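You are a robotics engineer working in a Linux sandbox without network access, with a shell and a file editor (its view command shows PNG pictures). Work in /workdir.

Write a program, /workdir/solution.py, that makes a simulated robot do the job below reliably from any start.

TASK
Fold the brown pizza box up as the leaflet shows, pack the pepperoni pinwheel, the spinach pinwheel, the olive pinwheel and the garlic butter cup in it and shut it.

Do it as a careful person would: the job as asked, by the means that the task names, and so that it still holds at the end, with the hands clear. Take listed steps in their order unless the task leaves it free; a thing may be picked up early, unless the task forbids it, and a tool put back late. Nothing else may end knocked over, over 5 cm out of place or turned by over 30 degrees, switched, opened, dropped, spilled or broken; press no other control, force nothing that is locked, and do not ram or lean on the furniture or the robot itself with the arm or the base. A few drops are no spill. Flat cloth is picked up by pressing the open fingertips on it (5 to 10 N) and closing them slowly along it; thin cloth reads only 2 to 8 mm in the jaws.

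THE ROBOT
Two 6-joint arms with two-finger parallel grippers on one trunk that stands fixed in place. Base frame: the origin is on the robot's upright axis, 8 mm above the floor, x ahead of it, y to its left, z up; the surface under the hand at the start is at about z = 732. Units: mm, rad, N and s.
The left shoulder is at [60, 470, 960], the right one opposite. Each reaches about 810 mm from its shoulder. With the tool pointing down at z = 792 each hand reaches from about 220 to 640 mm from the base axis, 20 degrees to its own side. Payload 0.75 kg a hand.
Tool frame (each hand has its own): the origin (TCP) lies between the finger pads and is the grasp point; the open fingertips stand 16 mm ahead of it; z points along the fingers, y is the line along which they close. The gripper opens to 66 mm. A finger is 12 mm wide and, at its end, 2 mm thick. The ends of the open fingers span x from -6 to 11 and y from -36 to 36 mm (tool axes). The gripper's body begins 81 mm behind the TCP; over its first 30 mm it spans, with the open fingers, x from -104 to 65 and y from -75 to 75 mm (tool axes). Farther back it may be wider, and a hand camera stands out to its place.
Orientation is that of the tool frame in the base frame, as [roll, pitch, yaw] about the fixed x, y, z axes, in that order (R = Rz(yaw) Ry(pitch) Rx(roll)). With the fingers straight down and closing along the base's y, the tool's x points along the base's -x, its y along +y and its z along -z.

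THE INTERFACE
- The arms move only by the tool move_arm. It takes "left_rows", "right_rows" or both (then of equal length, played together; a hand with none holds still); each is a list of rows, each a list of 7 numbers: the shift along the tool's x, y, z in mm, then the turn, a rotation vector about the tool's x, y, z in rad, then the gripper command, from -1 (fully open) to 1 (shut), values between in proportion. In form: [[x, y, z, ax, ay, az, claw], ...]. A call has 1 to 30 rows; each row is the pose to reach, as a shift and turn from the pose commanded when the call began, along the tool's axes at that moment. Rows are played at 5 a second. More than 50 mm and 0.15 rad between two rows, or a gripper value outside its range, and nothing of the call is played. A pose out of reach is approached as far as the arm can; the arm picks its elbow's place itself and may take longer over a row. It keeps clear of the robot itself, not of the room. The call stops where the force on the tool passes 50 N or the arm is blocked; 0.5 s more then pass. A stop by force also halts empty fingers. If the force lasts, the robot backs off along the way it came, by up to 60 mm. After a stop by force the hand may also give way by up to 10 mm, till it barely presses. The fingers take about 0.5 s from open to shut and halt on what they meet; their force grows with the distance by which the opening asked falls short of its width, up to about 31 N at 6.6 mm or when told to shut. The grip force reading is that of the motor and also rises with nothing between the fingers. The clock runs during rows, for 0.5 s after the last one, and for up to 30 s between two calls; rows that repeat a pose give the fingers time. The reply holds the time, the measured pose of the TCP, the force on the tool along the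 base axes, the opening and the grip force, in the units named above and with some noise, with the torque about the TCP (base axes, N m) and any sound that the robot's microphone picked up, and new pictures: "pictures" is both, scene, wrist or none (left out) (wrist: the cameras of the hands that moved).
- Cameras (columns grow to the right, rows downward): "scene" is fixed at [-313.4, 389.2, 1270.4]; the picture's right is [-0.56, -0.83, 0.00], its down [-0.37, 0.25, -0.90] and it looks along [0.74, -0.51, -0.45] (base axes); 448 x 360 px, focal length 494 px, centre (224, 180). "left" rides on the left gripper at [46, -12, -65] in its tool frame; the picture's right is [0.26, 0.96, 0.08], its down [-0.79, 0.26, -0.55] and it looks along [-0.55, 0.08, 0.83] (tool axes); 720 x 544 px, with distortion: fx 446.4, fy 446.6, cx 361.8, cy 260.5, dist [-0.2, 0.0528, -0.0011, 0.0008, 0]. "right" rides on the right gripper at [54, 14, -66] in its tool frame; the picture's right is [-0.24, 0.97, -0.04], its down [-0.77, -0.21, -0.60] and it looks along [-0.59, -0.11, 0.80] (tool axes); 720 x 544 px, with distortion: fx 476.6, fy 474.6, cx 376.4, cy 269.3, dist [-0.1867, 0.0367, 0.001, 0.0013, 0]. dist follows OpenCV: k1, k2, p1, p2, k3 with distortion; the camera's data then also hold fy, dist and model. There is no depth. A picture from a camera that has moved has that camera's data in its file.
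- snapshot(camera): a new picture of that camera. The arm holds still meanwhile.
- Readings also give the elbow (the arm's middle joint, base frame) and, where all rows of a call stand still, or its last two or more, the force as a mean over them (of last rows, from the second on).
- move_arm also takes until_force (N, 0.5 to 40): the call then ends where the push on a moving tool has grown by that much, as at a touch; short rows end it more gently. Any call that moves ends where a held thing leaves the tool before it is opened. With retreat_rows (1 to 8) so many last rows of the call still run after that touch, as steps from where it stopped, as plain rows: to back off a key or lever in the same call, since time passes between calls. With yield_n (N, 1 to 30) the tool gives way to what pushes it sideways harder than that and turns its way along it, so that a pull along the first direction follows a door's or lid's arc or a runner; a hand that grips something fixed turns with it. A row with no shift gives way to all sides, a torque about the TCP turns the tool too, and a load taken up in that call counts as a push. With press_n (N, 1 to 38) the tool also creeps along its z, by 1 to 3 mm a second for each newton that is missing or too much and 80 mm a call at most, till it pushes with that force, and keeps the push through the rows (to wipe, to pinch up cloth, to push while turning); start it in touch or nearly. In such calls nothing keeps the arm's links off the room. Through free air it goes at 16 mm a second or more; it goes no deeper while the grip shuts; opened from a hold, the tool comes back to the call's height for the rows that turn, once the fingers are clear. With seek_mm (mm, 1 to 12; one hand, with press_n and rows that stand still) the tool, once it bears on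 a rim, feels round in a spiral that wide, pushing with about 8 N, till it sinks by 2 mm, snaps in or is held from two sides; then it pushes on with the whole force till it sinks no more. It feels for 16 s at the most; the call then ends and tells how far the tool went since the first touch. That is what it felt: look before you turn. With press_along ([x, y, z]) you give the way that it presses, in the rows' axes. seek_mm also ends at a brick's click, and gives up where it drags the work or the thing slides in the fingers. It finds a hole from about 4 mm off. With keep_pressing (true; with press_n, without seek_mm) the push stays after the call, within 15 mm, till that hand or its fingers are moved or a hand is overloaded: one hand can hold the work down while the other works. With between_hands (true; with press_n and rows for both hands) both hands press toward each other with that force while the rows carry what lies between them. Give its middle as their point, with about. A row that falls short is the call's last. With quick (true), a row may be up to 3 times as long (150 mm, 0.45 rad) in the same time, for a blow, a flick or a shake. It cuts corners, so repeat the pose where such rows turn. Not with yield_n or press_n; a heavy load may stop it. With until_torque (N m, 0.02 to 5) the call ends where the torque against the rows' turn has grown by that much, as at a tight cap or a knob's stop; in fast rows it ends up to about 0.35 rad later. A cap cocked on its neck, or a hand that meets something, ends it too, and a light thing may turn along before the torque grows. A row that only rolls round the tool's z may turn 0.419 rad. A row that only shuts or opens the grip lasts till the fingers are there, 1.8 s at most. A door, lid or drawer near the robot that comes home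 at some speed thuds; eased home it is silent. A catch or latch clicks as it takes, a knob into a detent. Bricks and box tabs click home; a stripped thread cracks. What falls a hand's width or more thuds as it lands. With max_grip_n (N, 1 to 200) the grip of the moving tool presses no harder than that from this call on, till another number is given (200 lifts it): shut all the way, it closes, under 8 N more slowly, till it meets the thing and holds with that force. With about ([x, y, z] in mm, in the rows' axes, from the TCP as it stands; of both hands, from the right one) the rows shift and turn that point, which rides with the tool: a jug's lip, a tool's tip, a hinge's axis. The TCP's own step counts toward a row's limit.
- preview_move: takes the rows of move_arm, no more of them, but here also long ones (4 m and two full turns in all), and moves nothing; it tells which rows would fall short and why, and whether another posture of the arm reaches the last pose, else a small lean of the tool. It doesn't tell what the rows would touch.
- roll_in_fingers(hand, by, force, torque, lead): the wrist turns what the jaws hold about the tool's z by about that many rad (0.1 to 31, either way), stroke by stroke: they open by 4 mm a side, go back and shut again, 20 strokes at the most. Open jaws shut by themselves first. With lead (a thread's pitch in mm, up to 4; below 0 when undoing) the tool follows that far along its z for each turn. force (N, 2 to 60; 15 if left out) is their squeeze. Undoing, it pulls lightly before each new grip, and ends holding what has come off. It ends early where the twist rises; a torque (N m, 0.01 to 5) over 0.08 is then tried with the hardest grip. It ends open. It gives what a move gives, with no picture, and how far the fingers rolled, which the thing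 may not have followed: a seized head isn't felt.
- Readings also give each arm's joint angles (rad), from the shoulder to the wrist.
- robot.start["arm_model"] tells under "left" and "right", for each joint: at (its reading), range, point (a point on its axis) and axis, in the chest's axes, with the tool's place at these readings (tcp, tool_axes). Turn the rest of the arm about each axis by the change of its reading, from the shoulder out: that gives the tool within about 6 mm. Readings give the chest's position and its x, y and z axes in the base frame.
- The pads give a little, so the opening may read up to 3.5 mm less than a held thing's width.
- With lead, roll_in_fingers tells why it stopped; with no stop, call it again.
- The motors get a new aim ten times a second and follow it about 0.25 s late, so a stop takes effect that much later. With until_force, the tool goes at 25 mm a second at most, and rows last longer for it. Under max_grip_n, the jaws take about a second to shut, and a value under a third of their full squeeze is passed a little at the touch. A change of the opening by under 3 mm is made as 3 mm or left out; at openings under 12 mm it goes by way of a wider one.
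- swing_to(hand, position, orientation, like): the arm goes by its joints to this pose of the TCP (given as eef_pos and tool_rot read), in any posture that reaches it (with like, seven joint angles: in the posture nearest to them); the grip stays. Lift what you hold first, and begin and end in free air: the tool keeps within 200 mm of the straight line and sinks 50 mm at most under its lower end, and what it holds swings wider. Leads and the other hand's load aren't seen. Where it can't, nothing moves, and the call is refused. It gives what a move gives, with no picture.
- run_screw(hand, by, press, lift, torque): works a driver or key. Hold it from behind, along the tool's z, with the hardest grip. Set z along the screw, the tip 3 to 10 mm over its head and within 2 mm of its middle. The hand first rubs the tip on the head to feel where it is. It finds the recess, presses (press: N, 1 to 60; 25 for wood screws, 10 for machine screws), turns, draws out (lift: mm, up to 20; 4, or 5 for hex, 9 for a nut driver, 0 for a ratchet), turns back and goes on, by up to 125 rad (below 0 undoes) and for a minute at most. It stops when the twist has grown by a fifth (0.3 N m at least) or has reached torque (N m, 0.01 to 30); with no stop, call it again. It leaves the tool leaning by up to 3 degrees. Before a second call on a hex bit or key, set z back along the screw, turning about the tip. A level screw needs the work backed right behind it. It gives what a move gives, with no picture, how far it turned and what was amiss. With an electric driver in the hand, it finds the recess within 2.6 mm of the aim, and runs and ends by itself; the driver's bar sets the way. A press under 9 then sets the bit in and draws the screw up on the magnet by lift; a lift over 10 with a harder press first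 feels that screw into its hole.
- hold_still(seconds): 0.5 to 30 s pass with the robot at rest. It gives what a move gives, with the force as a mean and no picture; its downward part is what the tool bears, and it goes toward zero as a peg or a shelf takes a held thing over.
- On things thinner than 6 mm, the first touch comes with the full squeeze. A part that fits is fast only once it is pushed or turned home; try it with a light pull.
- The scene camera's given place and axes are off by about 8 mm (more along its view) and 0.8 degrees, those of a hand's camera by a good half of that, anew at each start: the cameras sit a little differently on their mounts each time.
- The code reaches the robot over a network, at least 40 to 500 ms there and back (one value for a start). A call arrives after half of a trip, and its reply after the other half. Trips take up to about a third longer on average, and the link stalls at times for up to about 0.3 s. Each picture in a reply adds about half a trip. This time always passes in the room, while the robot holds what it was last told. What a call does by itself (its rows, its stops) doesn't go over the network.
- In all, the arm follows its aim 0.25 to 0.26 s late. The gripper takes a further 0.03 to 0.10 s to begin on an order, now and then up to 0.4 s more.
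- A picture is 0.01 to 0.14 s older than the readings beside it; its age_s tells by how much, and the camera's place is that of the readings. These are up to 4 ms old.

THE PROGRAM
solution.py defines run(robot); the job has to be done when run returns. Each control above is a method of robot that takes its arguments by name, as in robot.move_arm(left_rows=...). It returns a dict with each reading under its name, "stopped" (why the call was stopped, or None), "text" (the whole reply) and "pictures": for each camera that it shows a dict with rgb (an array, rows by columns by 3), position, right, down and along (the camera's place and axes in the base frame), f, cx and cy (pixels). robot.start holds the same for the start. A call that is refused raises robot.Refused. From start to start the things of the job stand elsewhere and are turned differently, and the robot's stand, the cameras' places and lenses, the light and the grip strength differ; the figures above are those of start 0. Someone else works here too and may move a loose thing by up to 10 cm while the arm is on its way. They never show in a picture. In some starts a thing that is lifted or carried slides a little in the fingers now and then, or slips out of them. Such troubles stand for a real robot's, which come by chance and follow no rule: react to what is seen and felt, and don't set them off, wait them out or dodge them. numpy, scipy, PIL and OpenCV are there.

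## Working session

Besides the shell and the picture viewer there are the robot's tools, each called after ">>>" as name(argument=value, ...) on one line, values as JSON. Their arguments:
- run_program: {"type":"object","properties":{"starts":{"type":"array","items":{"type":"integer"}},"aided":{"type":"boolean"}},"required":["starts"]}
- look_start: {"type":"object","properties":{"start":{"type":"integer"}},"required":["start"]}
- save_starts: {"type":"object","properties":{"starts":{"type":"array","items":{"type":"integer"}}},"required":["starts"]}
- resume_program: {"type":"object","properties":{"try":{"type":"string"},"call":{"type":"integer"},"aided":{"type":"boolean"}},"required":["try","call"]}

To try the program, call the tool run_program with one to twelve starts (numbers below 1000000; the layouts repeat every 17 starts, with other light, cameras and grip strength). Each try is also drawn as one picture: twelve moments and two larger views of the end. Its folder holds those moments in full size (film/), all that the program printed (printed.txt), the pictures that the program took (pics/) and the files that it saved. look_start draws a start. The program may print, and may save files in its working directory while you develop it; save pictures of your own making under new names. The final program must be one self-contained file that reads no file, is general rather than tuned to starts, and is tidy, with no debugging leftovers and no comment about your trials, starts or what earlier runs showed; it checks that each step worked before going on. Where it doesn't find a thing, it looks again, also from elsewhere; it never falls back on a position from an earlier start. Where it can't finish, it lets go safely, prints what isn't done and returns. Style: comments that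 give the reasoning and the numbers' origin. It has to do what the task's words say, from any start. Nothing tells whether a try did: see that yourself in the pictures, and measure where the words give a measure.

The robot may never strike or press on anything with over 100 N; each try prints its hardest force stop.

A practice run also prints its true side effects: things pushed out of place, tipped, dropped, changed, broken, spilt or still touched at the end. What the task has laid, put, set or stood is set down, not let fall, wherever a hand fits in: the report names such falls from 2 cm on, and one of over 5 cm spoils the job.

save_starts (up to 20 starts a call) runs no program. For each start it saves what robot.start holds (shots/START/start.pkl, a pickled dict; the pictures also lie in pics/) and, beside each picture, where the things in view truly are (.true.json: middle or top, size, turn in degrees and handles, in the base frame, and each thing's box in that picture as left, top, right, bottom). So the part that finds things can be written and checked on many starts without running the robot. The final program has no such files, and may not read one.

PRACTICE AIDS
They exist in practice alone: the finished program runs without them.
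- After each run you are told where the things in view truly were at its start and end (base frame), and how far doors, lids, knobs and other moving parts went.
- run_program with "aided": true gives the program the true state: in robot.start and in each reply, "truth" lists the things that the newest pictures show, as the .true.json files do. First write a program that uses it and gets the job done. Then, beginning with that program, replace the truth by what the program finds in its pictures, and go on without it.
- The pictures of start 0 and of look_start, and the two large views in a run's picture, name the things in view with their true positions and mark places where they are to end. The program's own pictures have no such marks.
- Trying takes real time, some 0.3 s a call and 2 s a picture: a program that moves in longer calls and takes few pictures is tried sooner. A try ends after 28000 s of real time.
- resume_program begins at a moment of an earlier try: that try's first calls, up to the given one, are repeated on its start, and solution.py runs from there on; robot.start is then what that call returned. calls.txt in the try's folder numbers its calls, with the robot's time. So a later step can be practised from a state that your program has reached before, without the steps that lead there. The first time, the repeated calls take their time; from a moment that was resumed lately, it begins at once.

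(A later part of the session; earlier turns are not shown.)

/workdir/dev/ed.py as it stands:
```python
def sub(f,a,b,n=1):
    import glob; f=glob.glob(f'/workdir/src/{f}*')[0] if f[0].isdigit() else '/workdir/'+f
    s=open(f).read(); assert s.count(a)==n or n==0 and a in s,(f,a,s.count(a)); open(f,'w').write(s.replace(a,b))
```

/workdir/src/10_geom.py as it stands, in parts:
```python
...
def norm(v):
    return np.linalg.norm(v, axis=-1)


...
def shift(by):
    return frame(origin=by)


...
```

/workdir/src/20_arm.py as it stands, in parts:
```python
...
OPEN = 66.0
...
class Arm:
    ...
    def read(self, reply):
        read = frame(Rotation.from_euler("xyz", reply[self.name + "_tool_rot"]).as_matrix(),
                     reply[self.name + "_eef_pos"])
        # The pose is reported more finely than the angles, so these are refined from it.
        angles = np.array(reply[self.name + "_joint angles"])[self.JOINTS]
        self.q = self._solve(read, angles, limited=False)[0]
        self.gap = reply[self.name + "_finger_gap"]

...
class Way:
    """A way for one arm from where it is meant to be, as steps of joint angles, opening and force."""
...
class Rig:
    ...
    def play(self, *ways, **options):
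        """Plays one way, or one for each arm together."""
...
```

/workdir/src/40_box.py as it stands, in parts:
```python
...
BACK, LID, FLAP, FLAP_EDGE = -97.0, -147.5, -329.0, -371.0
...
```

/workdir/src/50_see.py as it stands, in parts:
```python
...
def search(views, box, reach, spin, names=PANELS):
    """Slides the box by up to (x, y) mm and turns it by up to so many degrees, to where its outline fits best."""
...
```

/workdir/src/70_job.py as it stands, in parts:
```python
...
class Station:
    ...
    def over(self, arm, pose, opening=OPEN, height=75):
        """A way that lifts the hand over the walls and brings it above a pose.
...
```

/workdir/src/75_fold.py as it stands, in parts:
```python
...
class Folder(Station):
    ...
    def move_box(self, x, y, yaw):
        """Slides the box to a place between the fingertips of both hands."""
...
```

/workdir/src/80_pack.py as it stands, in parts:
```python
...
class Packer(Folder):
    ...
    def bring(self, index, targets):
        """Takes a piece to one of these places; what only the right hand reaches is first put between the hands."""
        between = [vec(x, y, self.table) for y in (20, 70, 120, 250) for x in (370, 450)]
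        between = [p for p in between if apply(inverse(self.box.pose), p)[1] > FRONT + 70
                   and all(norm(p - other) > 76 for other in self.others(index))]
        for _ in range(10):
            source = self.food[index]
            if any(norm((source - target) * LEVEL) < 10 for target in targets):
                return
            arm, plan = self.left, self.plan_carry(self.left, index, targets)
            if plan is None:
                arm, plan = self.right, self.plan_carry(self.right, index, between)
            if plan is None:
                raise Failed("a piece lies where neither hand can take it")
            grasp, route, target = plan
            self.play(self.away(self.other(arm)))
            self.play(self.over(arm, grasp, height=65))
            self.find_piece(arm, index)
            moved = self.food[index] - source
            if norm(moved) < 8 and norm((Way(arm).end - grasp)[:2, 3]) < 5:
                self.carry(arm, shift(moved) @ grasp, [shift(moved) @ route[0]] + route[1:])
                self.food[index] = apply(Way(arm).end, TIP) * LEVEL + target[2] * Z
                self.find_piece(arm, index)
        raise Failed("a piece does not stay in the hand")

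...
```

View /workdir/v/sheet.png

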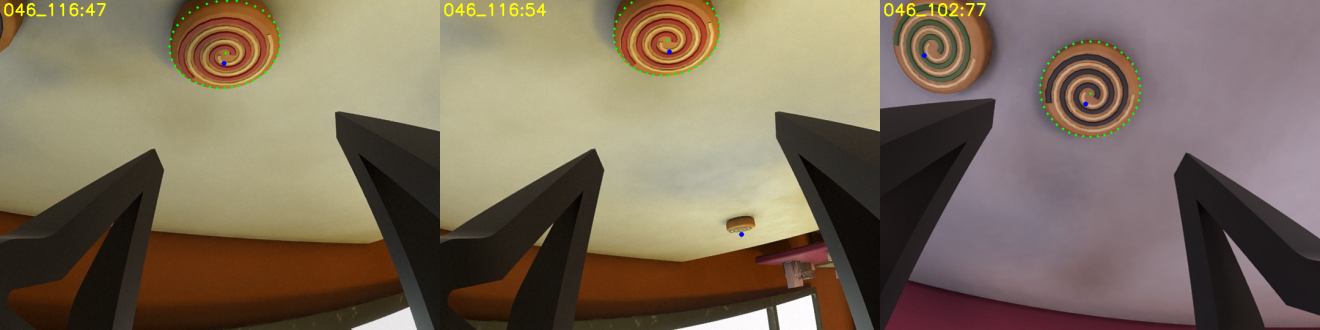

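```bash
cd /workdir && python3 - <<'E'
exec(open('/workdir/dev/ed.py').read())
sub('80','''            self.play(self.over(arm, grasp, height=65))
''','''            lookout = grasp @ shift(20 * X)
            self.play(self.over(arm, lookout, height=65))
''')
sub('80','norm((Way(arm).end - grasp)[:2, 3]) < 5','norm((Way(arm).end - lookout)[:2, 3]) < 5')
E
./mk all
```

```text
(no output)
```

>>> run_program(starts=[102,116,107], aided=true)

```text
start 102: the program ran to its end; ended at 1072 s after 387 calls; force stops 0; side effects: none; picture: runs/047_start102/film.png
truly, at the start (base frame, mm): brown pizza box middle [339.0, -142.0, 733.0], turned 172.0 degrees; pepperoni pinwheel middle [563.0, 156.0, 742.0], turned 90.0 degrees; brown pizza box inside top [338.0, -144.0, 735.0], turned 172.0 degrees; garlic butter cup middle [390.0, 123.0, 743.0], turned -80.0 degrees; brown pizza box front wall middle [356.0, -21.0, 733.0], turned to -0.0 degrees (shut 90.0, open 0.0); brown pizza box inner wall middle [364.0, 36.0, 733.0], turned to 0.0 degrees (shut 90.0, open 0.0); brown pizza box wall top middle [360.0, 8.0, 733.0], turned to -0.0 degrees (shut 90.0, open 0.0); brown pizza box left side middle [455.0, -158.0, 733.0], turned to 0.0 degrees (shut 90.0, open 0.0); brown pizza box back wall middle [321.0, -263.0, 733.0], turned to -0.0 degrees (shut 90.0, open 0.0); brown pizza box left front ear middle [472.0, -37.0, 733.0], turned to -0.0 degrees (shut 90.0, open 0.0); brown pizza box left back ear middle [437.0, -279.0, 733.0], turned to 0.0 degrees (shut 90.0, open 0.0); brown pizza box lid middle [305.0, -379.0, 733.0], turned to 0.0 degrees (shut 90.0, open 0.0); brown pizza box right lid wing middle [198.0, -367.0, 733.0], turned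 to 0.0 degrees (shut 90.0, open 0.0); brown pizza box left lid wing middle [411.0, -397.0, 733.0], turned to 0.0 degrees (shut 90.0, open 0.0); pizza box leaflet middle [743.0, -100.0, 864.0], turned -84.0 degrees
truly, at the end (base frame, mm): brown pizza box middle [391.0, -66.0, 733.0], turned -169.0 degrees; pepperoni pinwheel middle [491.0, 394.0, 742.0], turned 112.0 degrees; brown pizza box inside top [391.0, -68.0, 735.0], turned -169.0 degrees; spinach pinwheel middle [566.0, 397.0, 742.0], turned 63.0 degrees; olive pinwheel middle [571.0, 481.0, 742.0], turned 95.0 degrees; garlic butter cup middle [408.0, 395.0, 743.0], turned -46.0 degrees; brown pizza box right lid wing middle [331.0, -324.0, 733.0], turned to 0.1 degrees (shut 90.0, open 0.0); brown pizza box lid middle [435.0, -301.0, 733.0], turned to -0.6 degrees (shut 90.0, open 0.0); brown pizza box right back ear middle [342.0, -174.0, 763.0], turned to 82.9 degrees (shut 90.0, open 0.0); brown pizza box lid flap middle [456.0, -412.0, 733.0], turned to 0.6 degrees (shut 90.0, open 0.0); brown pizza box back wall middle [414.0, -186.0, 733.0], turned to 0.5 degrees (shut 90.0, open 0.0); brown pizza box left back ear middle [475.0, -152.0, 762.0], turned to 75.7 degrees (shut 90.0, open 0.0); brown pizza box left lid wing middle [541.0, -285.0, 734.0], turned to 1.3 degrees (shut 90.0, open 0.0); brown pizza box inner wall middle [364.0, 79.0, 772.0], turned to 70.2 degrees (shut 90.0, open 0.0); brown pizza box right side middle [297.0, -84.0, 758.0], turned to 79.4 degrees (shut 90.0, open 0.0); brown pizza box wall top middle [363.0, 81.0, 746.0], turned to 18.1 degrees (shut 90.0, open 0.0)
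truly, parts that move: brown pizza box front wall turns from 90 (shut) to 0 (open) degrees: -0 at the start, -0.3 to 91.2 on the way, 12.5 at the end; brown pizza box inner wall turns from 90 (shut) to 0 (open) degrees: 0 at the start, -0.1 to 121.7 on the way, 70.2 at the end; brown pizza box wall top turns from 90 (shut) to 0 (open) degrees: -0 at the start, -0.1 to 59.9 on the way, 18.1 at the end; brown pizza box left side turns from 90 (shut) to 0 (open) degrees: 0 at the start, 0 to 140.7 on the way, 83.8 at the end; brown pizza box back wall turns from 90 (shut) to 0 (open) degrees: -0 at the start, -2.8 to 10.6 on the way, 0.5 at the end; brown pizza box left front ear turns from 90 (shut) to 0 (open) degrees: -0 at the start, -12.8 to 138.2 on the way, 81 at the end; brown pizza box left back ear turns from 90 (shut) to 0 (open) degrees: 0 at the start, -12.8 to 138.4 on the way, 75.7 at the end; brown pizza box lid turns from 90 (shut) to 0 (open) degrees: 0 at the start, -1.4 to 7.3 on the way, -0.6 at the end

start 116: the program ran to its end; ended at 887 s after 363 calls; force stops 0; side effects: none; picture: runs/047_start116/film.png
truly, at the start (base frame, mm): brown pizza box middle [431.0, -347.0, 746.0], turned -179.0 degrees; pepperoni pinwheel middle [553.0, -27.0, 754.0], turned 121.0 degrees; brown pizza box inside top [431.0, -349.0, 747.0], turned -179.0 degrees; spinach pinwheel middle [377.0, -7.0, 754.0], turned 100.0 degrees; olive pinwheel middle [568.0, -145.0, 754.0], turned -20.0 degrees; garlic butter cup middle [299.0, -93.0, 756.0], turned 71.0 degrees; brown pizza box back wall middle [433.0, -469.0, 746.0], turned to -0.0 degrees (shut 90.0, open 0.0); brown pizza box right back ear middle [316.0, -471.0, 746.0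], turned to 0.0 degrees (shut 90.0, open 0.0); brown pizza box right side middle [314.0, -349.0, 746.0], turned to 0.0 degrees (shut 90.0, open 0.0); brown pizza box left back ear middle [550.0, -466.0, 746.0], turned to 0.0 degrees (shut 90.0, open 0.0); brown pizza box lid middle [436.0, -586.0, 746.0], turned to 0.0 degrees (shut 90.0, open 0.0); pizza box leaflet middle [677.0, -409.0, 877.0], turned -87.0 degrees; brown pizza box left side middle [548.0, -344.0, 746.0], turned to 0.0 degrees (shut 90.0, open 0.0); brown pizza box right lid wing middle [329.0, -592.0, 746.0], turned to 0.0 degrees (shut 90.0, open 0.0); brown pizza box front wall middle [428.0, -225.0, 746.0], turned to -0.0 degrees (shut 90.0, open 0.0); brown pizza box left lid wing middle [543.0, -587.0, 746.0], turned to 0.0 degrees (shut 90.0, open 0.0)
truly, at the end (base frame, mm): brown pizza box middle [389.0, -16.0, 746.0], turned -180.0 degrees; pepperoni pinwheel middle [493.0, 394.0, 754.0], turned -180.0 degrees; brown pizza box inside top [389.0, -18.0, 747.0], turned -180.0 degrees; spinach pinwheel middle [571.0, 395.0, 754.0], turned 148.0 degrees; garlic butter cup middle [407.0, 396.0, 756.0], turned 126.0 degrees; brown pizza box lid flap middle [392.0, -368.0, 746.0], turned to 0.0 degrees (shut 90.0, open 0.0); brown pizza box lid middle [391.0, -255.0, 746.0], turned to 0.0 degrees (shut 90.0, open 0.0); brown pizza box right lid wing middle [284.0, -260.0, 746.0], turned to 0.0 degrees (shut 90.0, open 0.0); brown pizza box left lid wing middle [498.0, -258.0, 746.0], turned to 0.0 degrees (shut 90.0, open 0.0); brown pizza box wall top middle [388.0, 113.0, 790.0], turned to 24.6 degrees (shut 90.0, open 0.0); brown pizza box inner wall middle [388.0, 95.0, 810.0], turned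 to 58.8 degrees (shut 90.0, open 0.0); brown pizza box right back ear middle [324.0, -112.0, 774.0], turned to 84.4 degrees (shut 90.0, open 0.0); brown pizza box back wall middle [390.0, -138.0, 746.0], turned to -0.0 degrees (shut 90.0, open 0.0); brown pizza box front wall middle [388.0, 96.0, 766.0], turned to 52.3 degrees (shut 90.0, open 0.0); brown pizza box left back ear middle [456.0, -112.0, 774.0], turned to 82.5 degrees (shut 90.0, open 0.0); brown pizza box right front ear middle [323.0, 80.0, 774.0], turned to 83.6 degrees (shut 90.0, open 0.0)
truly, parts that move: brown pizza box back wall turns from 90 (shut) to 0 (open) degrees: -0 at the start, -0 to 0.3 on the way, -0 at the end; brown pizza box right back ear turns from 90 (shut) to 0 (open) degrees: 0 at the start, -17.9 to 143.2 on the way, 84.4 at the end; brown pizza box right side turns from 90 (shut) to 0 (open) degrees: 0 at the start, 0 to 142.5 on the way, 85 at the end; brown pizza box left back ear turns from 90 (shut) to 0 (open) degrees: 0 at the start, -11.9 to 140.1 on the way, 82.5 at the end; brown pizza box lid turns from 90 (shut) to 0 (open) degrees: 0 at the start, 0 to 0 on the way, 0 at the end; brown pizza box left side turns from 90 (shut) to 0 (open) degrees: 0 at the start, 0 to 140.3 on the way, 83.6 at the end; brown pizza box right lid wing turns from 90 (shut) to 0 (open) degrees: 0 at the start, 0 to 0 on the way, 0 at the end; brown pizza box front wall turns from 90 (shut) to 0 (open) degrees: -0 at the start, -0 to 91.4 on the way, 52.3 at the end

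start 107: the program ran to its end; ended at 1832 s after 653 calls; force stops 1, the hardest at 53 N; side effects: none; picture: runs/047_start107/film.png
truly, at the start (base frame, mm): brown pizza box middle [326.0, -90.0, 751.0], turned -173.0 degrees; pepperoni pinwheel middle [278.0, 136.0, 760.0], turned 138.0 degrees; brown pizza box inside top [326.0, -92.0, 753.0], turned -173.0 degrees; spinach pinwheel middle [554.0, 134.0, 760.0], turned -94.0 degrees; olive pinwheel middle [535.0, -58.0, 760.0], turned 17.0 degrees; garlic butter cup middle [529.0, 31.0, 760.0], turned -4.0 degrees; brown pizza box back wall middle [340.0, -212.0, 751.0], turned to -0.0 degrees (shut 90.0, open 0.0); brown pizza box left back ear middle [456.0, -198.0, 751.0], turned to 0.0 degrees (shut 90.0, open 0.0); brown pizza box inner wall middle [306.0, 88.0, 751.0], turned to 0.0 degrees (shut 90.0, open 0.0); brown pizza box left side middle [442.0, -77.0, 751.0], turned to 0.0 degrees (shut 90.0, open 0.0); brown pizza box wall top middle [309.0, 60.0, 751.0], turned to -0.0 degrees (shut 90.0, open 0.0); brown pizza box left front ear middle [428.0, 45.0, 751.0], turned to -0.0 degrees (shut 90.0, open 0.0); brown pizza box lid middle [353.0, -328.0, 751.0], turned to 0.0 degrees (shut 90.0, open 0.0); brown pizza box front wall middle [312.0, 31.0, 751.0], turned to -0.0 degrees (shut 90.0, open 0.0); brown pizza box left lid wing middle [460.0, -319.0, 751.0], turned to 0.0 degrees (shut 90.0, open 0.0); brown pizza box right lid wing middle [247.0, -344.0, 751.0], turned to 0.0 degrees (shut 90.0, open 0.0)
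truly, at the end (base frame, mm): brown pizza box middle [378.0, 67.0, 751.0], turned -179.0 degrees; pepperoni pinwheel middle [418.0, 22.0, 763.0], turned 159.0 degrees; brown pizza box inside top [378.0, 65.0, 753.0], turned -179.0 degrees; spinach pinwheel middle [344.0, 22.0, 763.0], turned -176.0 degrees; olive pinwheel middle [347.0, 91.0, 763.0], turned 34.0 degrees; garlic butter cup middle [415.0, 95.0, 763.0], turned 38.0 degrees; brown pizza box wall top middle [375.0, 160.0, 803.0], turned to 87.4 degrees (shut 90.0, open 0.0); brown pizza box lid flap middle [376.0, 121.0, 894.0], turned to 95.4 degrees (shut 90.0, open 0.0); brown pizza box front wall middle [375.0, 164.0, 777.0], turned to 89.4 degrees (shut 90.0, open 0.0); brown pizza box inner wall middle [376.0, 156.0, 778.0], turned to 91.7 degrees (shut 90.0, open 0.0); brown pizza box right lid wing middle [290.0, 49.0, 843.0], turned to 87.5 degrees (shut 90.0, open 0.0); brown pizza box lid middle [378.0, 37.0, 857.0], turned to 60.9 degrees (shut 90.0, open 0.0); brown pizza box left lid wing middle [465.0, 53.0, 843.0], turned to 89.0 degrees (shut 90.0, open 0.0); brown pizza box right side middle [286.0, 65.0, 777.0], turned to 89.5 degrees (shut 90.0, open 0.0); brown pizza box left side middle [469.0, 69.0, 777.0], turned to 89.5 degrees (shut 90.0, open 0.0); brown pizza box back wall middle [380.0, -33.0, 777.0], turned to 82.2 degrees (shut 90.0, open 0.0)
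truly, parts that move: brown pizza box back wall turns from 90 (shut) to 0 (open) degrees: -0 at the start, -1.7 to 90.5 on the way, 82.2 at the end; brown pizza box left back ear turns from 90 (shut) to 0 (open) degrees: 0 at the start, -16.6 to 139.2 on the way, 89.2 at the end; brown pizza box inner wall turns from 90 (shut) to 0 (open) degrees: 0 at the start, 0 to 113.7 on the way, 91.7 at the end; brown pizza box left side turns from 90 (shut) to 0 (open) degrees: 0 at the start, 0 to 142.2 on the way, 89.5 at the end; brown pizza box wall top turns from 90 (shut) to 0 (open) degrees: -0 at the start, -0.1 to 87.7 on the way, 87.4 at the end; brown pizza box left front ear turns from 90 (shut) to 0 (open) degrees: -0 at the start, -16.6 to 138.7 on the way, 89.6 at the end; brown pizza box lid turns from 90 (shut) to 0 (open) degrees: 0 at the start, -3.1 to 93.5 on the way, 60.9 at the end; brown pizza box front wall turns from 90 (shut) to 0 (open) degrees: -0 at the start, -0 to 91.4 on the way, 89.4 at the end
```

```bash
cd /workdir && ./pr '^(TROUBLE|CRASH)|DONE|L FAIL|Error|Failed|L (raise|fold|look)|#' 170
```

```text
== runs/047_start102
[31 81s] DONE begin | 338 -142 733 yaw -8 
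[75 183s] DONE clear | 339 -142 733 yaw -8 
[117 307s] DONE centre | 378 107 733 yaw 1 
[131] L raise_panel:1120 n58 1.00 e[2.3 -2.6 -0. ] fS:22/22
[147] L raise_panel:1120 n166 0.99 e[1. -1.5 -0.3] fS:85/84 fBE:-7/-0
[149 382s] DONE fside | 377 110 733 yaw 2 fS=84
[172] L raise_panel:1120 n59 0.91 e[0.2 -3.3 0.1] fS:88/84 fBE:-7/-0 nS:19/18
[187] L raise_panel:1120 n136 0.93 e[0.3 -1.6 -0.1] fBE:-7/-0 nS:86/85
[189 480s] DONE nside | 417 19 733 yaw -9 fS=84 nS=85 nFE=-6 nBE=-6
[202 515s] L FAIL hold:979<fold_ears:1149 | 389 -1 733 yaw 1 fS=84 nS=85 nFE=-6 nBE=-6
[206] L look:944 n513 0.96 e[2.2 -1.4 -0.1]
[220 568s] L FAIL fold_ear:1140<fold_ears:1152 | 389 0 733 yaw 1 fS=78 fFE=82 nS=85 nFE=-6 nBE=-6
[222] L look:944 n275 0.98 e[1.8 -0.4 0.1] fFE:84/82
[234] L fold_ear:1140 n76 0.85 e[-0.8 -1.1 -0.1] nFE:84/81
[236 606s] DONE fears | 389 0 733 yaw 1 fS=78 fFE=82 nS=80 nFE=81 nBE=-6
[254] L fold_ear:1140 n48 0.99 e[1. -0.5 0.3] fBE:82/82
[265] L fold_ear:1140 n38 1.00 e[1.6 -0.2 0.2] nBE:84/84
[267 674s] DONE bears | 389 -1 733 yaw 1 fS=77 fFE=82 fBE=82 nS=79 nFE=80 nBE=84
[282] L raise_front:1165 n105 0.89 e[-1.3 2.5 0.1] front:2/0
TROUBLE 282 the front wall does not stay up [('attempt', 1518), ('raise_front', 1167)]
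[310] L raise_front:1165 n83 0.92 e[-1.5 2.7 -0. ] front:52/50
[312 827s] DONE front | 390 1 733 yaw 1 front=50 top=1 inner=1 fS=77 fFE=82 fBE=82 nS=79 nFE=81 nBE=84
 # 335 ['stopped in row 12 (left hand): the arm was blocked; the commanded pose is now the measured one']
TROUBLE 335 stopped in row 12 (left hand): the arm was blocked; the commanded pose is now the measured one [('attempt', 1518), ('roll_over', 1208), ('lplay', 1607), ('pla
TROUBLE 376 the tabs do not click into their slots [('attempt', 1518), ('roll_over', 1212)]
CRASH Traceback (most recent call last):
 raise Failed(f"the {self.arm.name} hand cannot reach {pose[:3, 3].round()}")
<run_path>.Failed: the left hand cannot reach [453. 22. 889.]
== runs/047_start107
[31 79s] DONE begin | 326 -91 751 yaw 7 
[86 219s] DONE clear | 326 -90 751 yaw 7 
[126 336s] DONE centre | 375 107 751 yaw -1 
[140] L raise_panel:1120 n75 1.00 e[0.9 -1.4 0.2] fS:18/18
[157] L raise_panel:1120 n164 0.99 e[0.3 -0.2 0.1] fS:85/84
[159 411s] DONE fside | 371 112 751 yaw 2 fS=84 fFE=-4 fBE=-4
[183] L raise_panel:1120 n61 0.89 e[0.4 -0.3 0.2] nS:15/16
[200] L raise_panel:1120 n144 0.94 e[-0.4 0.1 -0.1] nS:85/85
[202 512s] DONE nside | 421 17 751 yaw -11 fS=84 fFE=-4 fBE=-4 nS=85 nFE=-6 nBE=-6
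[215 546s] L FAIL hold:979<fold_ears:1149 | 391 -2 751 yaw -0 fS=84 fFE=-4 fBE=-4 nS=85 nFE=-6 nBE=-6
[219] L look:944 n432 0.97 e[-0.3 -0.5 0. ]
[233] L fold_ear:1140 n66 0.94 e[-0.9 -0.9 -0.3] fFE:93/82
[244] L fold_ear:1140 n83 0.83 e[1. 0.4 0.7] fFE:93/82 nS:86/79 nFE:80/81
[246 623s] DONE fears | 392 -1 751 yaw 0 fS=79 fFE=82 fBE=-4 nS=79 nFE=81 nBE=-6
[264 667s] L FAIL fold_ear:1140<fold_ears:1152 | 391 -2 751 yaw 0 fS=77 fFE=82 fBE=82 nS=79 nFE=81 nBE=-6
[266] L look:944 n225 0.99 e[-0.2 -1.1 -0.1] fFE:88/82 fBE:87/82
[279] L fold_ear:1140 n55 1.00 e[0.6 0.3 -0.2] fFE:88/82 fBE:87/82 nBE:84/83
[281 710s] DONE bears | 391 -2 751 yaw -0 fS=77 fFE=82 fBE=82 nS=79 nFE=81 nBE=83
[296] L raise_front:1165 n113 0.81 e[-0.7 0.7 -0.2] front:51/49 fFE:88/82 fBE:87/82
[298 769s] DONE front | 392 -1 751 yaw 0 front=49 top=1 inner=1 fS=77 fFE=82 fBE=82 nS=79 nFE=81 nBE=83
 # 321 ['heard: click, click']
[330 878s] DONE roll | 391 1 751 yaw -0 front=89 top=88 inner=92 fS=89 fFE?90 fBE=82 nS=89 nFE?90 nBE=83
[352] L raise_back:1227 n73 0.70 e[1.1 3.8 -0.8] back:88/90
[358 974s] DONE back | 374 139 751 yaw -0 front=89 top=88 inner=92 back=2 lid=-3 flap=1 fS=89 fFE?90 fBE=82 nS=89 nFE?90 nBE=83
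[371] L raise_panel:1120 n44 1.00 e[0.4 -1.6 -0.1] fBE:87/82 fW:16/19 nBE:92/83
[388] L raise_panel:1120 n123 1.00 e[0.6 -2.4 -0.4] fBE:87/82 fW:91/89 nBE:92/83
[390 1044s] DONE fwing | 376 139 755 yaw -1 tilt 2 front=89 top=88 inner?92 back=2 flap=1 fS=89 fFE?90 fBE=82 fW=89 nS=89 nFE?90 nBE=83
[413] L raise_panel:1120 n42 0.97 e[-0.4 -1.8 -0.4] fS:93/89 fBE:87/82 fW:82/89 nBE:92/83 nW:17/18
[430] L raise_panel:1120 n102 0.98 e[0.7 -1.6 0.2] fS:93/89 fBE:87/82 fW:82/89 nBE:92/83 nW:86/86
[432 1143s] DONE nwing | 371 169 756 yaw 10 tilt 3 front=89 top=88 inner?92 back=3 flap=1 fS=89 fFE?90 fBE=82 fW=89 nS=89 nFE?90 nBE=83 nW=86
 # 438 ['stopped in row 9 (left hand): the force on the tool passed its limit at 53 N (the readings are from after the stop); the commanded pose is now the measured one']
TROUBLE 438 stopped in row 9 (left hand): the force on the tool passed its limit at 53 N (the readings are from after the stop); the commanded pose is now the measured on
[472] L raise_panel:1120 n34 0.99 e[-0.5 -1.3 0.5] flap:24/25 nBE:92/83
[488] L raise_panel:1120 n111 0.95 e[0.5 -1.1 0.2] flap:96/96 nBE:92/83
[490 1289s] DONE flap | 403 175 756 yaw -1 tilt 3 front=89 top=88 inner?92 back=3 flap=96 fS=89 fFE?90 fBE=82 fW=89 nS=89 nFE?90 nBE=83 nW=86
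[513] L raise_back:1227 n65 0.91 e[2.1 1.4 -0.1] back:91/90 fS:96/89 fBE:86/90 nS:83/89
[523 1394s] DONE open | 390 66 751 yaw 2 front=89 top=88 inner=92 back=39 lid=3 flap=96 fS=89 fFE?90 fBE?85 fW=89 nS=89 nFE?90 nBE?85 nW=86
[580 1526s] DONE pack | 387 67 751 yaw 1 front=89 top=88 inner=92 back=39 lid=2 flap=96 fS=89 fFE?90 fBE?85 fW=89 nS=89 nFE?90 nBE?85 nW=86
TROUBLE 597 the lid does not stay shut [('attempt', 1518), ('shut', 1304)]
TROUBLE 625 the lid does not stay shut [('attempt', 1518), ('shut', 1304)]
CRASH Traceback (most recent call last):
 raise Failed("the lid does not stay shut")
<run_path>.Failed: the lid does not stay shut
== runs/047_start116
[30 71s] DONE begin | 431 -347 746 yaw 1 
[97 241s] DONE clear | 431 -347 746 yaw 1 
[150 380s] DONE centre | 374 106 746 yaw -0 
[154 389s] L FAIL hold:979<raise_side:1126 | 374 106 746 yaw -0 
[158] L look:944 n369 0.90 e[-1.1 -1. -0.2]
[170] L raise_panel:1120 n68 1.00 e[2.7 -4.1 0. ] fS:24/21
[188] L raise_panel:1120 n153 0.91 e[3. -1.3 0.1] fS:87/84 fBE:-7/-0
[190 475s] DONE fside | 374 107 746 yaw 0 fS=84
[213] L raise_panel:1120 n60 0.82 e[-0.9 -3.4 0.2] fBE:-7/-0 nS:20/19
[231] L raise_panel:1120 n130 0.91 e[0.3 -1.2 0.2] fBE:-7/-0 nS:86/85
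[233 565s] DONE nside | 429 19 746 yaw -9 fS=83 nS=85 nFE=-6 nBE=-6
[246 596s] L FAIL hold:979<fold_ears:1149 | 390 1 746 yaw 0 fS=83 nS=85 nFE=-6 nBE=-6
[250] L look:944 n528 0.94 e[0.2 -0.3 -0.3]
[265] L fold_ear:1140 n62 0.88 e[1.1 -0.5 0.3] fFE:90/81 nFE:-1/-6
[277] L fold_ear:1140 n61 0.88 e[1.5 -0.5 0.2] fFE:90/81 nFE:81/82
[279 667s] DONE fears | 390 1 746 yaw 0 fS=77 fFE=81 nS=79 nFE=82 nBE=-6
[298] L fold_ear:1140 n46 1.00 e[0. -0.1 0.2] fFE:90/81 fBE:84/83
[310] L fold_ear:1140 n46 0.97 e[0.2 0.1 0. ] fFE:90/81 nBE:84/85
[312 730s] DONE bears | 390 1 746 yaw -0 fS=77 fFE=81 fBE=83 nS=79 nFE=82 nBE=85
[327] L raise_front:1165 n133 0.79 e[-1.7 4.2 -0.3] front:52/50 fFE:90/81
[329 784s] DONE front | 392 1 746 yaw 0 front=50 top=3 inner=1 fS=77 fFE=81 fBE=83 nS=79 nFE=82 nBE=85
 # 343 ['stopped in row 14 (left hand): the held thing left the tool; the commanded pose is now the measured one']
TROUBLE 343 stopped in row 14 (left hand): the held thing left the tool; the commanded pose is now the measured one [('attempt', 1518), ('roll_over', 1197), ('lplay', 160
[354 855s] L FAIL attempt:1521<run:1629 | 389 -16 746 yaw 0 front=52 top=25 inner=59 fS?84 fFE=82 fBE?82 nS=85 nFE=84 nBE=84
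[358 864s] L FAIL attempt:1521<run:1629 | 389 -16 746 yaw 0 front=52 top=25 inner=59 fS?84 fFE=82 fBE=82 nS=85 nFE=84 nBE=84
[362 879s] L FAIL attempt:1521<run:1629 | 389 -16 746 yaw 1 front=52 top=25 inner=59 fS?84 fFE?82 fBE?82 nS=85 nFE=84 nBE=84
CRASH Traceback (most recent call last):
 raise Failed(self.reply["stopped"] or "a pose was out of reach")
<run_path>.Failed: stopped in row 14 (left hand): the held thing left the tool; the commanded pose is now the measured one
 raise Failed("the box cannot be made out")
<run_path>.Failed: the box cannot be made out
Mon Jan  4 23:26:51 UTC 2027
```

```bash
cd /workdir && cat > seg <<'E'
#!/bin/bash
# ./seg run from to [width] [grep -v pattern]: log lines between two call numbers; only changed angles are shown
cd /workdir; python3 - "$@" <<'P'
import sys,glob,re
d=glob.glob('runs/'+sys.argv[1].replace('_','*'))[0]; a,b=int(sys.argv[2]),int(sys.argv[3]); old={}; n=0; pos=''
for l in open(d+'/printed.txt'):
    l=re.sub(' +',' ',l).replace('[ ','[').replace(' ]',']').strip(); m=re.match(r'(?:\[|# |TROUBLE )(\d+)',l)
    if m: n=int(m[1])
    if not l or not a<=n<=b or sys.argv[5:] and re.search(sys.argv[5],l): continue
    l=re.sub(r'(\d)\.(?=[ \]])',r'\1',l)
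    if '|' in l:
        h,t=l.split('|'); new={k:v for k,v in re.findall(r'(\w+)=(-?\d+)',t)}; p=re.sub(r' ?\w+[=?]-?\d+','',t).strip()
        l=h+'| '+(p+' ' if p!=pos else '')+' '.join(f'{k}={v}' for k,v in new.items() if old.get(k)!=v); old.update(new); pos=p
    print(l[:int(sys.argv[4]) if sys.argv[4:] else 200])
P
E
chmod +x seg; ./seg 047_107 580 600; ls runs/047_start107/pics | tail -3; ls runs/047_start107/film
```

```text
[580 1526s] DONE pack | 387 67 751 yaw 1 front=89 top=88 inner=92 back=39 lid=2 flap=96 fS=89 fW=89 nS=89 nW=86
STEP shut call 580
[581 1530s] P shut:1281 l[1 104 40] d[1.3 0.4 0.1] F[-5 4 2] g66/0.1 | fBE=85 nBE=85
[582 1536s] P shut:1283 r[1 -339 160] d[0.6 1.1 -1] F[2 -0 2] g0/25.9 | 
[584 1550s] P shut:1292 r[1 -0 77] d[1.4 -0.3 1.9] F[-6 -9 2] g0/26.0 | front=90 back=90 lid=74 nW=88
[585 1553s] P shut:1293 l[1 88 62] d[0.5 2 -1] F[-4 4 2] g66/0.0 | front=89 flap=105
[586 1554s] P shut:1294 r[1 3 69] d[1.2 0.8 2.6] F[-5 -8 3] g0/25.5 | lid=79 flap=110
[587 1556s] P shut:1295 l[-0 105 40] d[-0.2 0.6 -0.1] F[-4 3 2] g66/0.0 | flap=96
[588 1560s] P shut:1297 r[-2 6 48] d[-1.7 1.2 -5.4] F[1 -2 10] g0/25.5 | 384 67 751 yaw 1 lid=92 flap=95
[590 1580s] P shut:1299 l[-28 260 161] d[-0.7 0 -0.3] F[3 -2 -2] g66/0.1 | flap=96 fS=90 nS=90
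[591 1584s] P shut:1300 r[-2 7 86] d[-1.9 2.3 3.4] F[0 1 -4] g0/26.0 | 384 68 751 yaw 1 back=86 lid=76 flap=95
[593 1601s] P view_from:907 l[-144 168 267] d[0 0.6 1.4] F[1 -1 -2] g66/0.0 | fS=89 nS=89
[595 1605s] P view_from:907 r[-169 -285 268] d[-0.5 -1 0.9] F[3 4 1] g66/0.1 | 383 68 751 yaw 1 back=53 lid=57 nBE=87 nW=86
[596] L shut:1302 n281 0.80 e[1.3 -2.3 0] back:88/53 lid:73/57
[597 1611s] P look_from_above:957 l[-28 261 161] d[-0.2 0.6 -0.6] F[1 -1 3] g66/0.0 r[-45 -399 160] d[-0.1 0.3 -1.4] F[1 1 3] g66/0.1 | 
TROUBLE 597 the lid does not stay shut [('attempt', 1518), ('shut', 1304)]
[600 1615s] P let_go:893 l[-27 263 158] d[-0.2 0.3 -1.6] F[-2 -1 1] g66/0.1 r[-43 -400 159] d[0.4 -0.7 -0.7] F[1 2 4] g66/0.2 | 
706_left.png
708_right.json
708_right.png
00_0s.png
01_59s.png
02_117s.png
03_242s.png
04_375s.png
05_540s.png
06_709s.png
07_857s.png
08_1024s.png
09_1288s.png
10_1524s.png
11_1832s.png
```

View /workdir/runs/047_start107/film.png

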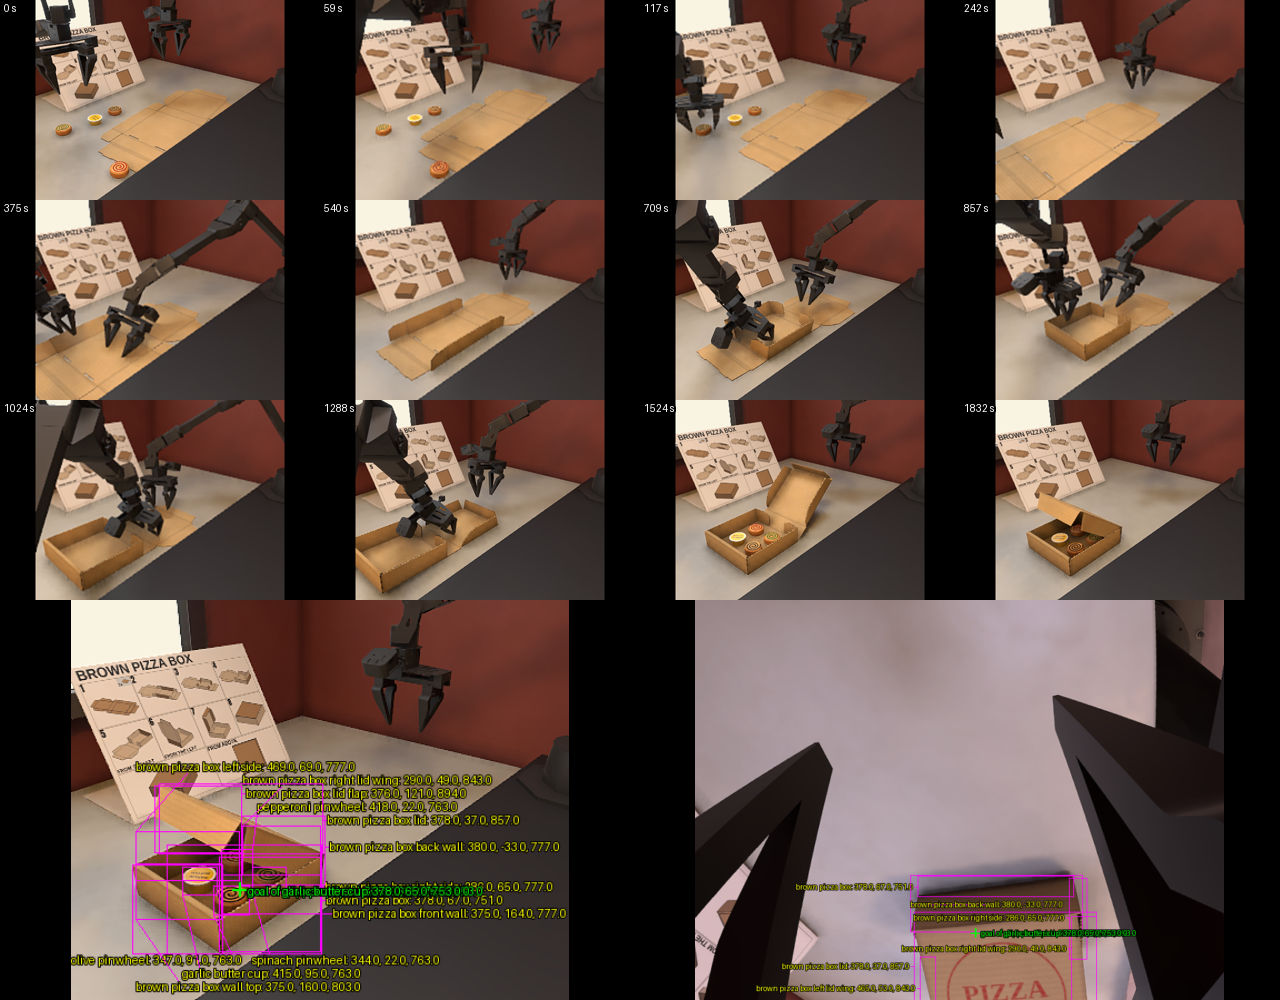

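```bash
cd /workdir
sed 's/  */ /g' runs/043*/printed.txt | grep -v '^ *$' | tail -12 | sed -E 's/ (front|top|inner|fFE|nFE)[=?][0-9]+//g' | cut -c1-230; ./seg 047_107 608 660 160 'view_from|look_from|let_go|Trace|File|raise'
```

```text
[12 989s] tucked tip [ 1.2 87.8 64.6] aim [-0. 86. 63.] F [-4. 4. 2.] oF 10 gap 66 | 402 40 743 yaw 2 back=90 lid=73 flap=100 fS=89 fBE?84 fW=87 nS=89 nBE?84 nW=88
[14 989s] L | 402 40 743 yaw 2 back=90 lid=73 flap=101 fS=89 fBE?84 fW=87 nS=89 nBE?84 nW=88
[15 992s] in tip [ 0.7 3.7 69.7] aim [-0. 1.7 66.9] F [-2. -4. 2.] oF 6 gap 0 | 402 40 743 yaw 2 back=90 lid=78 flap=102 fS=89 fBE?84 fW=88 nS=89 nBE?84 nW=88
[18 994s] L | 402 40 743 yaw 2 back=90 lid=78 flap=96 fS=89 fBE?84 fW=88 nS=89 nBE?84 nW=88
[20 999s] pressed 5 tip [-2.2 8.5 49.1] aim [-0. 5. 53.] F [-2. -3. 2.] oF 6 gap 0 | 401 40 743 yaw 2 back=90 lid=90 flap=93 fS=89 fBE?84 fW=88 nS=89 nBE?84 nW=88
[22 999s] L | 401 40 743 yaw 2 back=90 lid=90 flap=93 fS=89 fBE?84 fW=88 nS=89 nBE?84 nW=88
[23 1004s] pressed 12 tip [-2.5 6.8 45. ] aim [ 0.2 4.2 53. ] F [1. 0. 9.] oF 4 gap 0 | 401 40 743 yaw 2 back=90 lid=92 flap=93 fS=89 fBE?84 fW=88 nS=89 nBE?84 nW=88
[25 1004s] L | 401 40 743 yaw 2 back=90 lid=92 flap=93 fS=89 fBE?84 fW=88 nS=89 nBE?84 nW=88
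[26 1008s] pressed 20 tip [-1.8 7.3 44.8] aim [ 0.8 5. 53. ] F [-3. -5. 18.] oF 6 gap 0 | 401 40 743 yaw 2 back=90 lid=92 flap=93 fS=89 fBE?84 fW=88 nS=89 nBE?84 nW=88
[28 1008s] L | 401 40 743 yaw 2 back=90 lid=92 flap=93 fS=89 fBE?84 fW=88 nS=89 nBE?84 nW=88
[33 1027s] L | 401 40 744 yaw 2 tilt -1 back=90 lid=92 flap=94 fS=90 fBE?84 fW?88 nS=90 nBE?84 nW=88
[34 1030s] END | 401 40 744 yaw 2 tilt -1 back=90 lid=92 flap=94 fS=90 fBE?84 fW?88 nS=90 nBE?84 nW=88
[609 1642s] P shut:1281 l[-1 104 40] d[-0.6 0.2 -0.3] F[-4 2 3] g66/0.1 | 383 68 751 yaw 1 front=89 top=88 inner=92 flap=95 fS=89 fBE=87 fW=89 nS=89 nBE=87 nW=8
[610 1647s] P shut:1283 r[-1 -102 259] d[-0.8 0.5 0.4] F[2 1 3] g0/23.9 | lid=57
[612 1660s] P shut:1292 r[0 0 76] d[0.2 0.4 0.6] F[-6 -10 1] g0/23.5 | front=90 back=86 lid=80 nW=88
[613 1663s] P shut:1293 l[1 87 64] d[0.8 0.9 1.1] F[-4 3 3] g66/0.1 | 384 68 751 yaw 1 front=89 lid=79 flap=100
[614 1664s] P shut:1294 r[2 3 73] d[2 1.6 5.8] F[1 -2 2] g0/23.3 | 383 67 751 yaw 1 lid=82 flap=102
[615 1666s] P shut:1295 l[-0 104 41] d[0 0.2 0.5] F[-4 3 2] g66/0.1 | flap=96
[616 1670s] P shut:1297 r[-2 6 47] d[-2.1 1.2 -5.6] F[-3 -8 9] g0/23.5 | 380 67 751 yaw 1 back=89 lid=94 fS=90 nS=90
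[618 1690s] P shut:1299 l[-24 258 164] d[1.2 -1.5 2.6] F[1 -1 -4] g66/0.0 | lid=93 flap=97
[619 1694s] P shut:1300 r[-3 6 85] d[-3.1 1.1 2] F[-1 -1 -4] g0/22.6 | back=86 lid=76 flap=95
[624] L shut:1302 n311 0.88 e[0.7 -1.2 0] back:88/82 lid:74/61
TROUBLE 625 the lid does not stay shut [('attempt', 1518), ('shut', 1304)]
[635] L attempt:1521 n363 0.99 e[0.5 -1 -0] back:84/82 lid:58/61
[637 1752s] P shut:1281 l[0 104 41] d[0.2 0.4 0.5] F[-4 2 2] g66/0.0 | back=82 lid=61
[638 1759s] P shut:1283 r[1 24 210] d[1.4 0.7 1.4] F[2 2 3] g0/25.3 | 
[640 1771s] P shut:1292 r[0 -0 77] d[0.1 -0.3 1.6] F[-5 -8 2] g0/25.6 | 380 68 751 yaw 1 back=86 lid=79
[641 1774s] P shut:1293 l[1 88 63] d[0.6 1.5 -0.4] F[-4 3 1] g66/0.2 | flap=98
[642 1775s] P shut:1294 r[1 2 69] d[0.7 0.1 2] F[-4 -6 1] g0/25.6 | 380 67 751 yaw 1 back=87 lid=83
[643 1777s] P shut:1295 l[1 105 39] d[0.6 0.8 -0.6] F[-4 3 2] g66/0.1 | flap=96
[644 1781s] P shut:1297 r[-2 7 48] d[-2 1.9 -5.4] F[2 -1 10] g0/25.7 | 378 67 751 yaw 1 back=90 lid=92
[646 1800s] P shut:1299 l[-20 258 161] d[1 -2 -0.1] F[-0 -1 -4] g66/0.1 | top=87
[647 1805s] P shut:1300 r[-2 7 86] d[-1.9 2.2 2.6] F[1 1 -4] g0/26.0 | back=86 lid=76 flap=95
[652] L shut:1302 n314 0.88 e[0.9 -1.2 0.1] back:88/82 lid:74/61
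if st in S: j.attempt(*S[st][1:])
~~~~~~~~~^^^^^^^^^^^^
return action()
<run_path>.Failed: the lid does not stay shut
```

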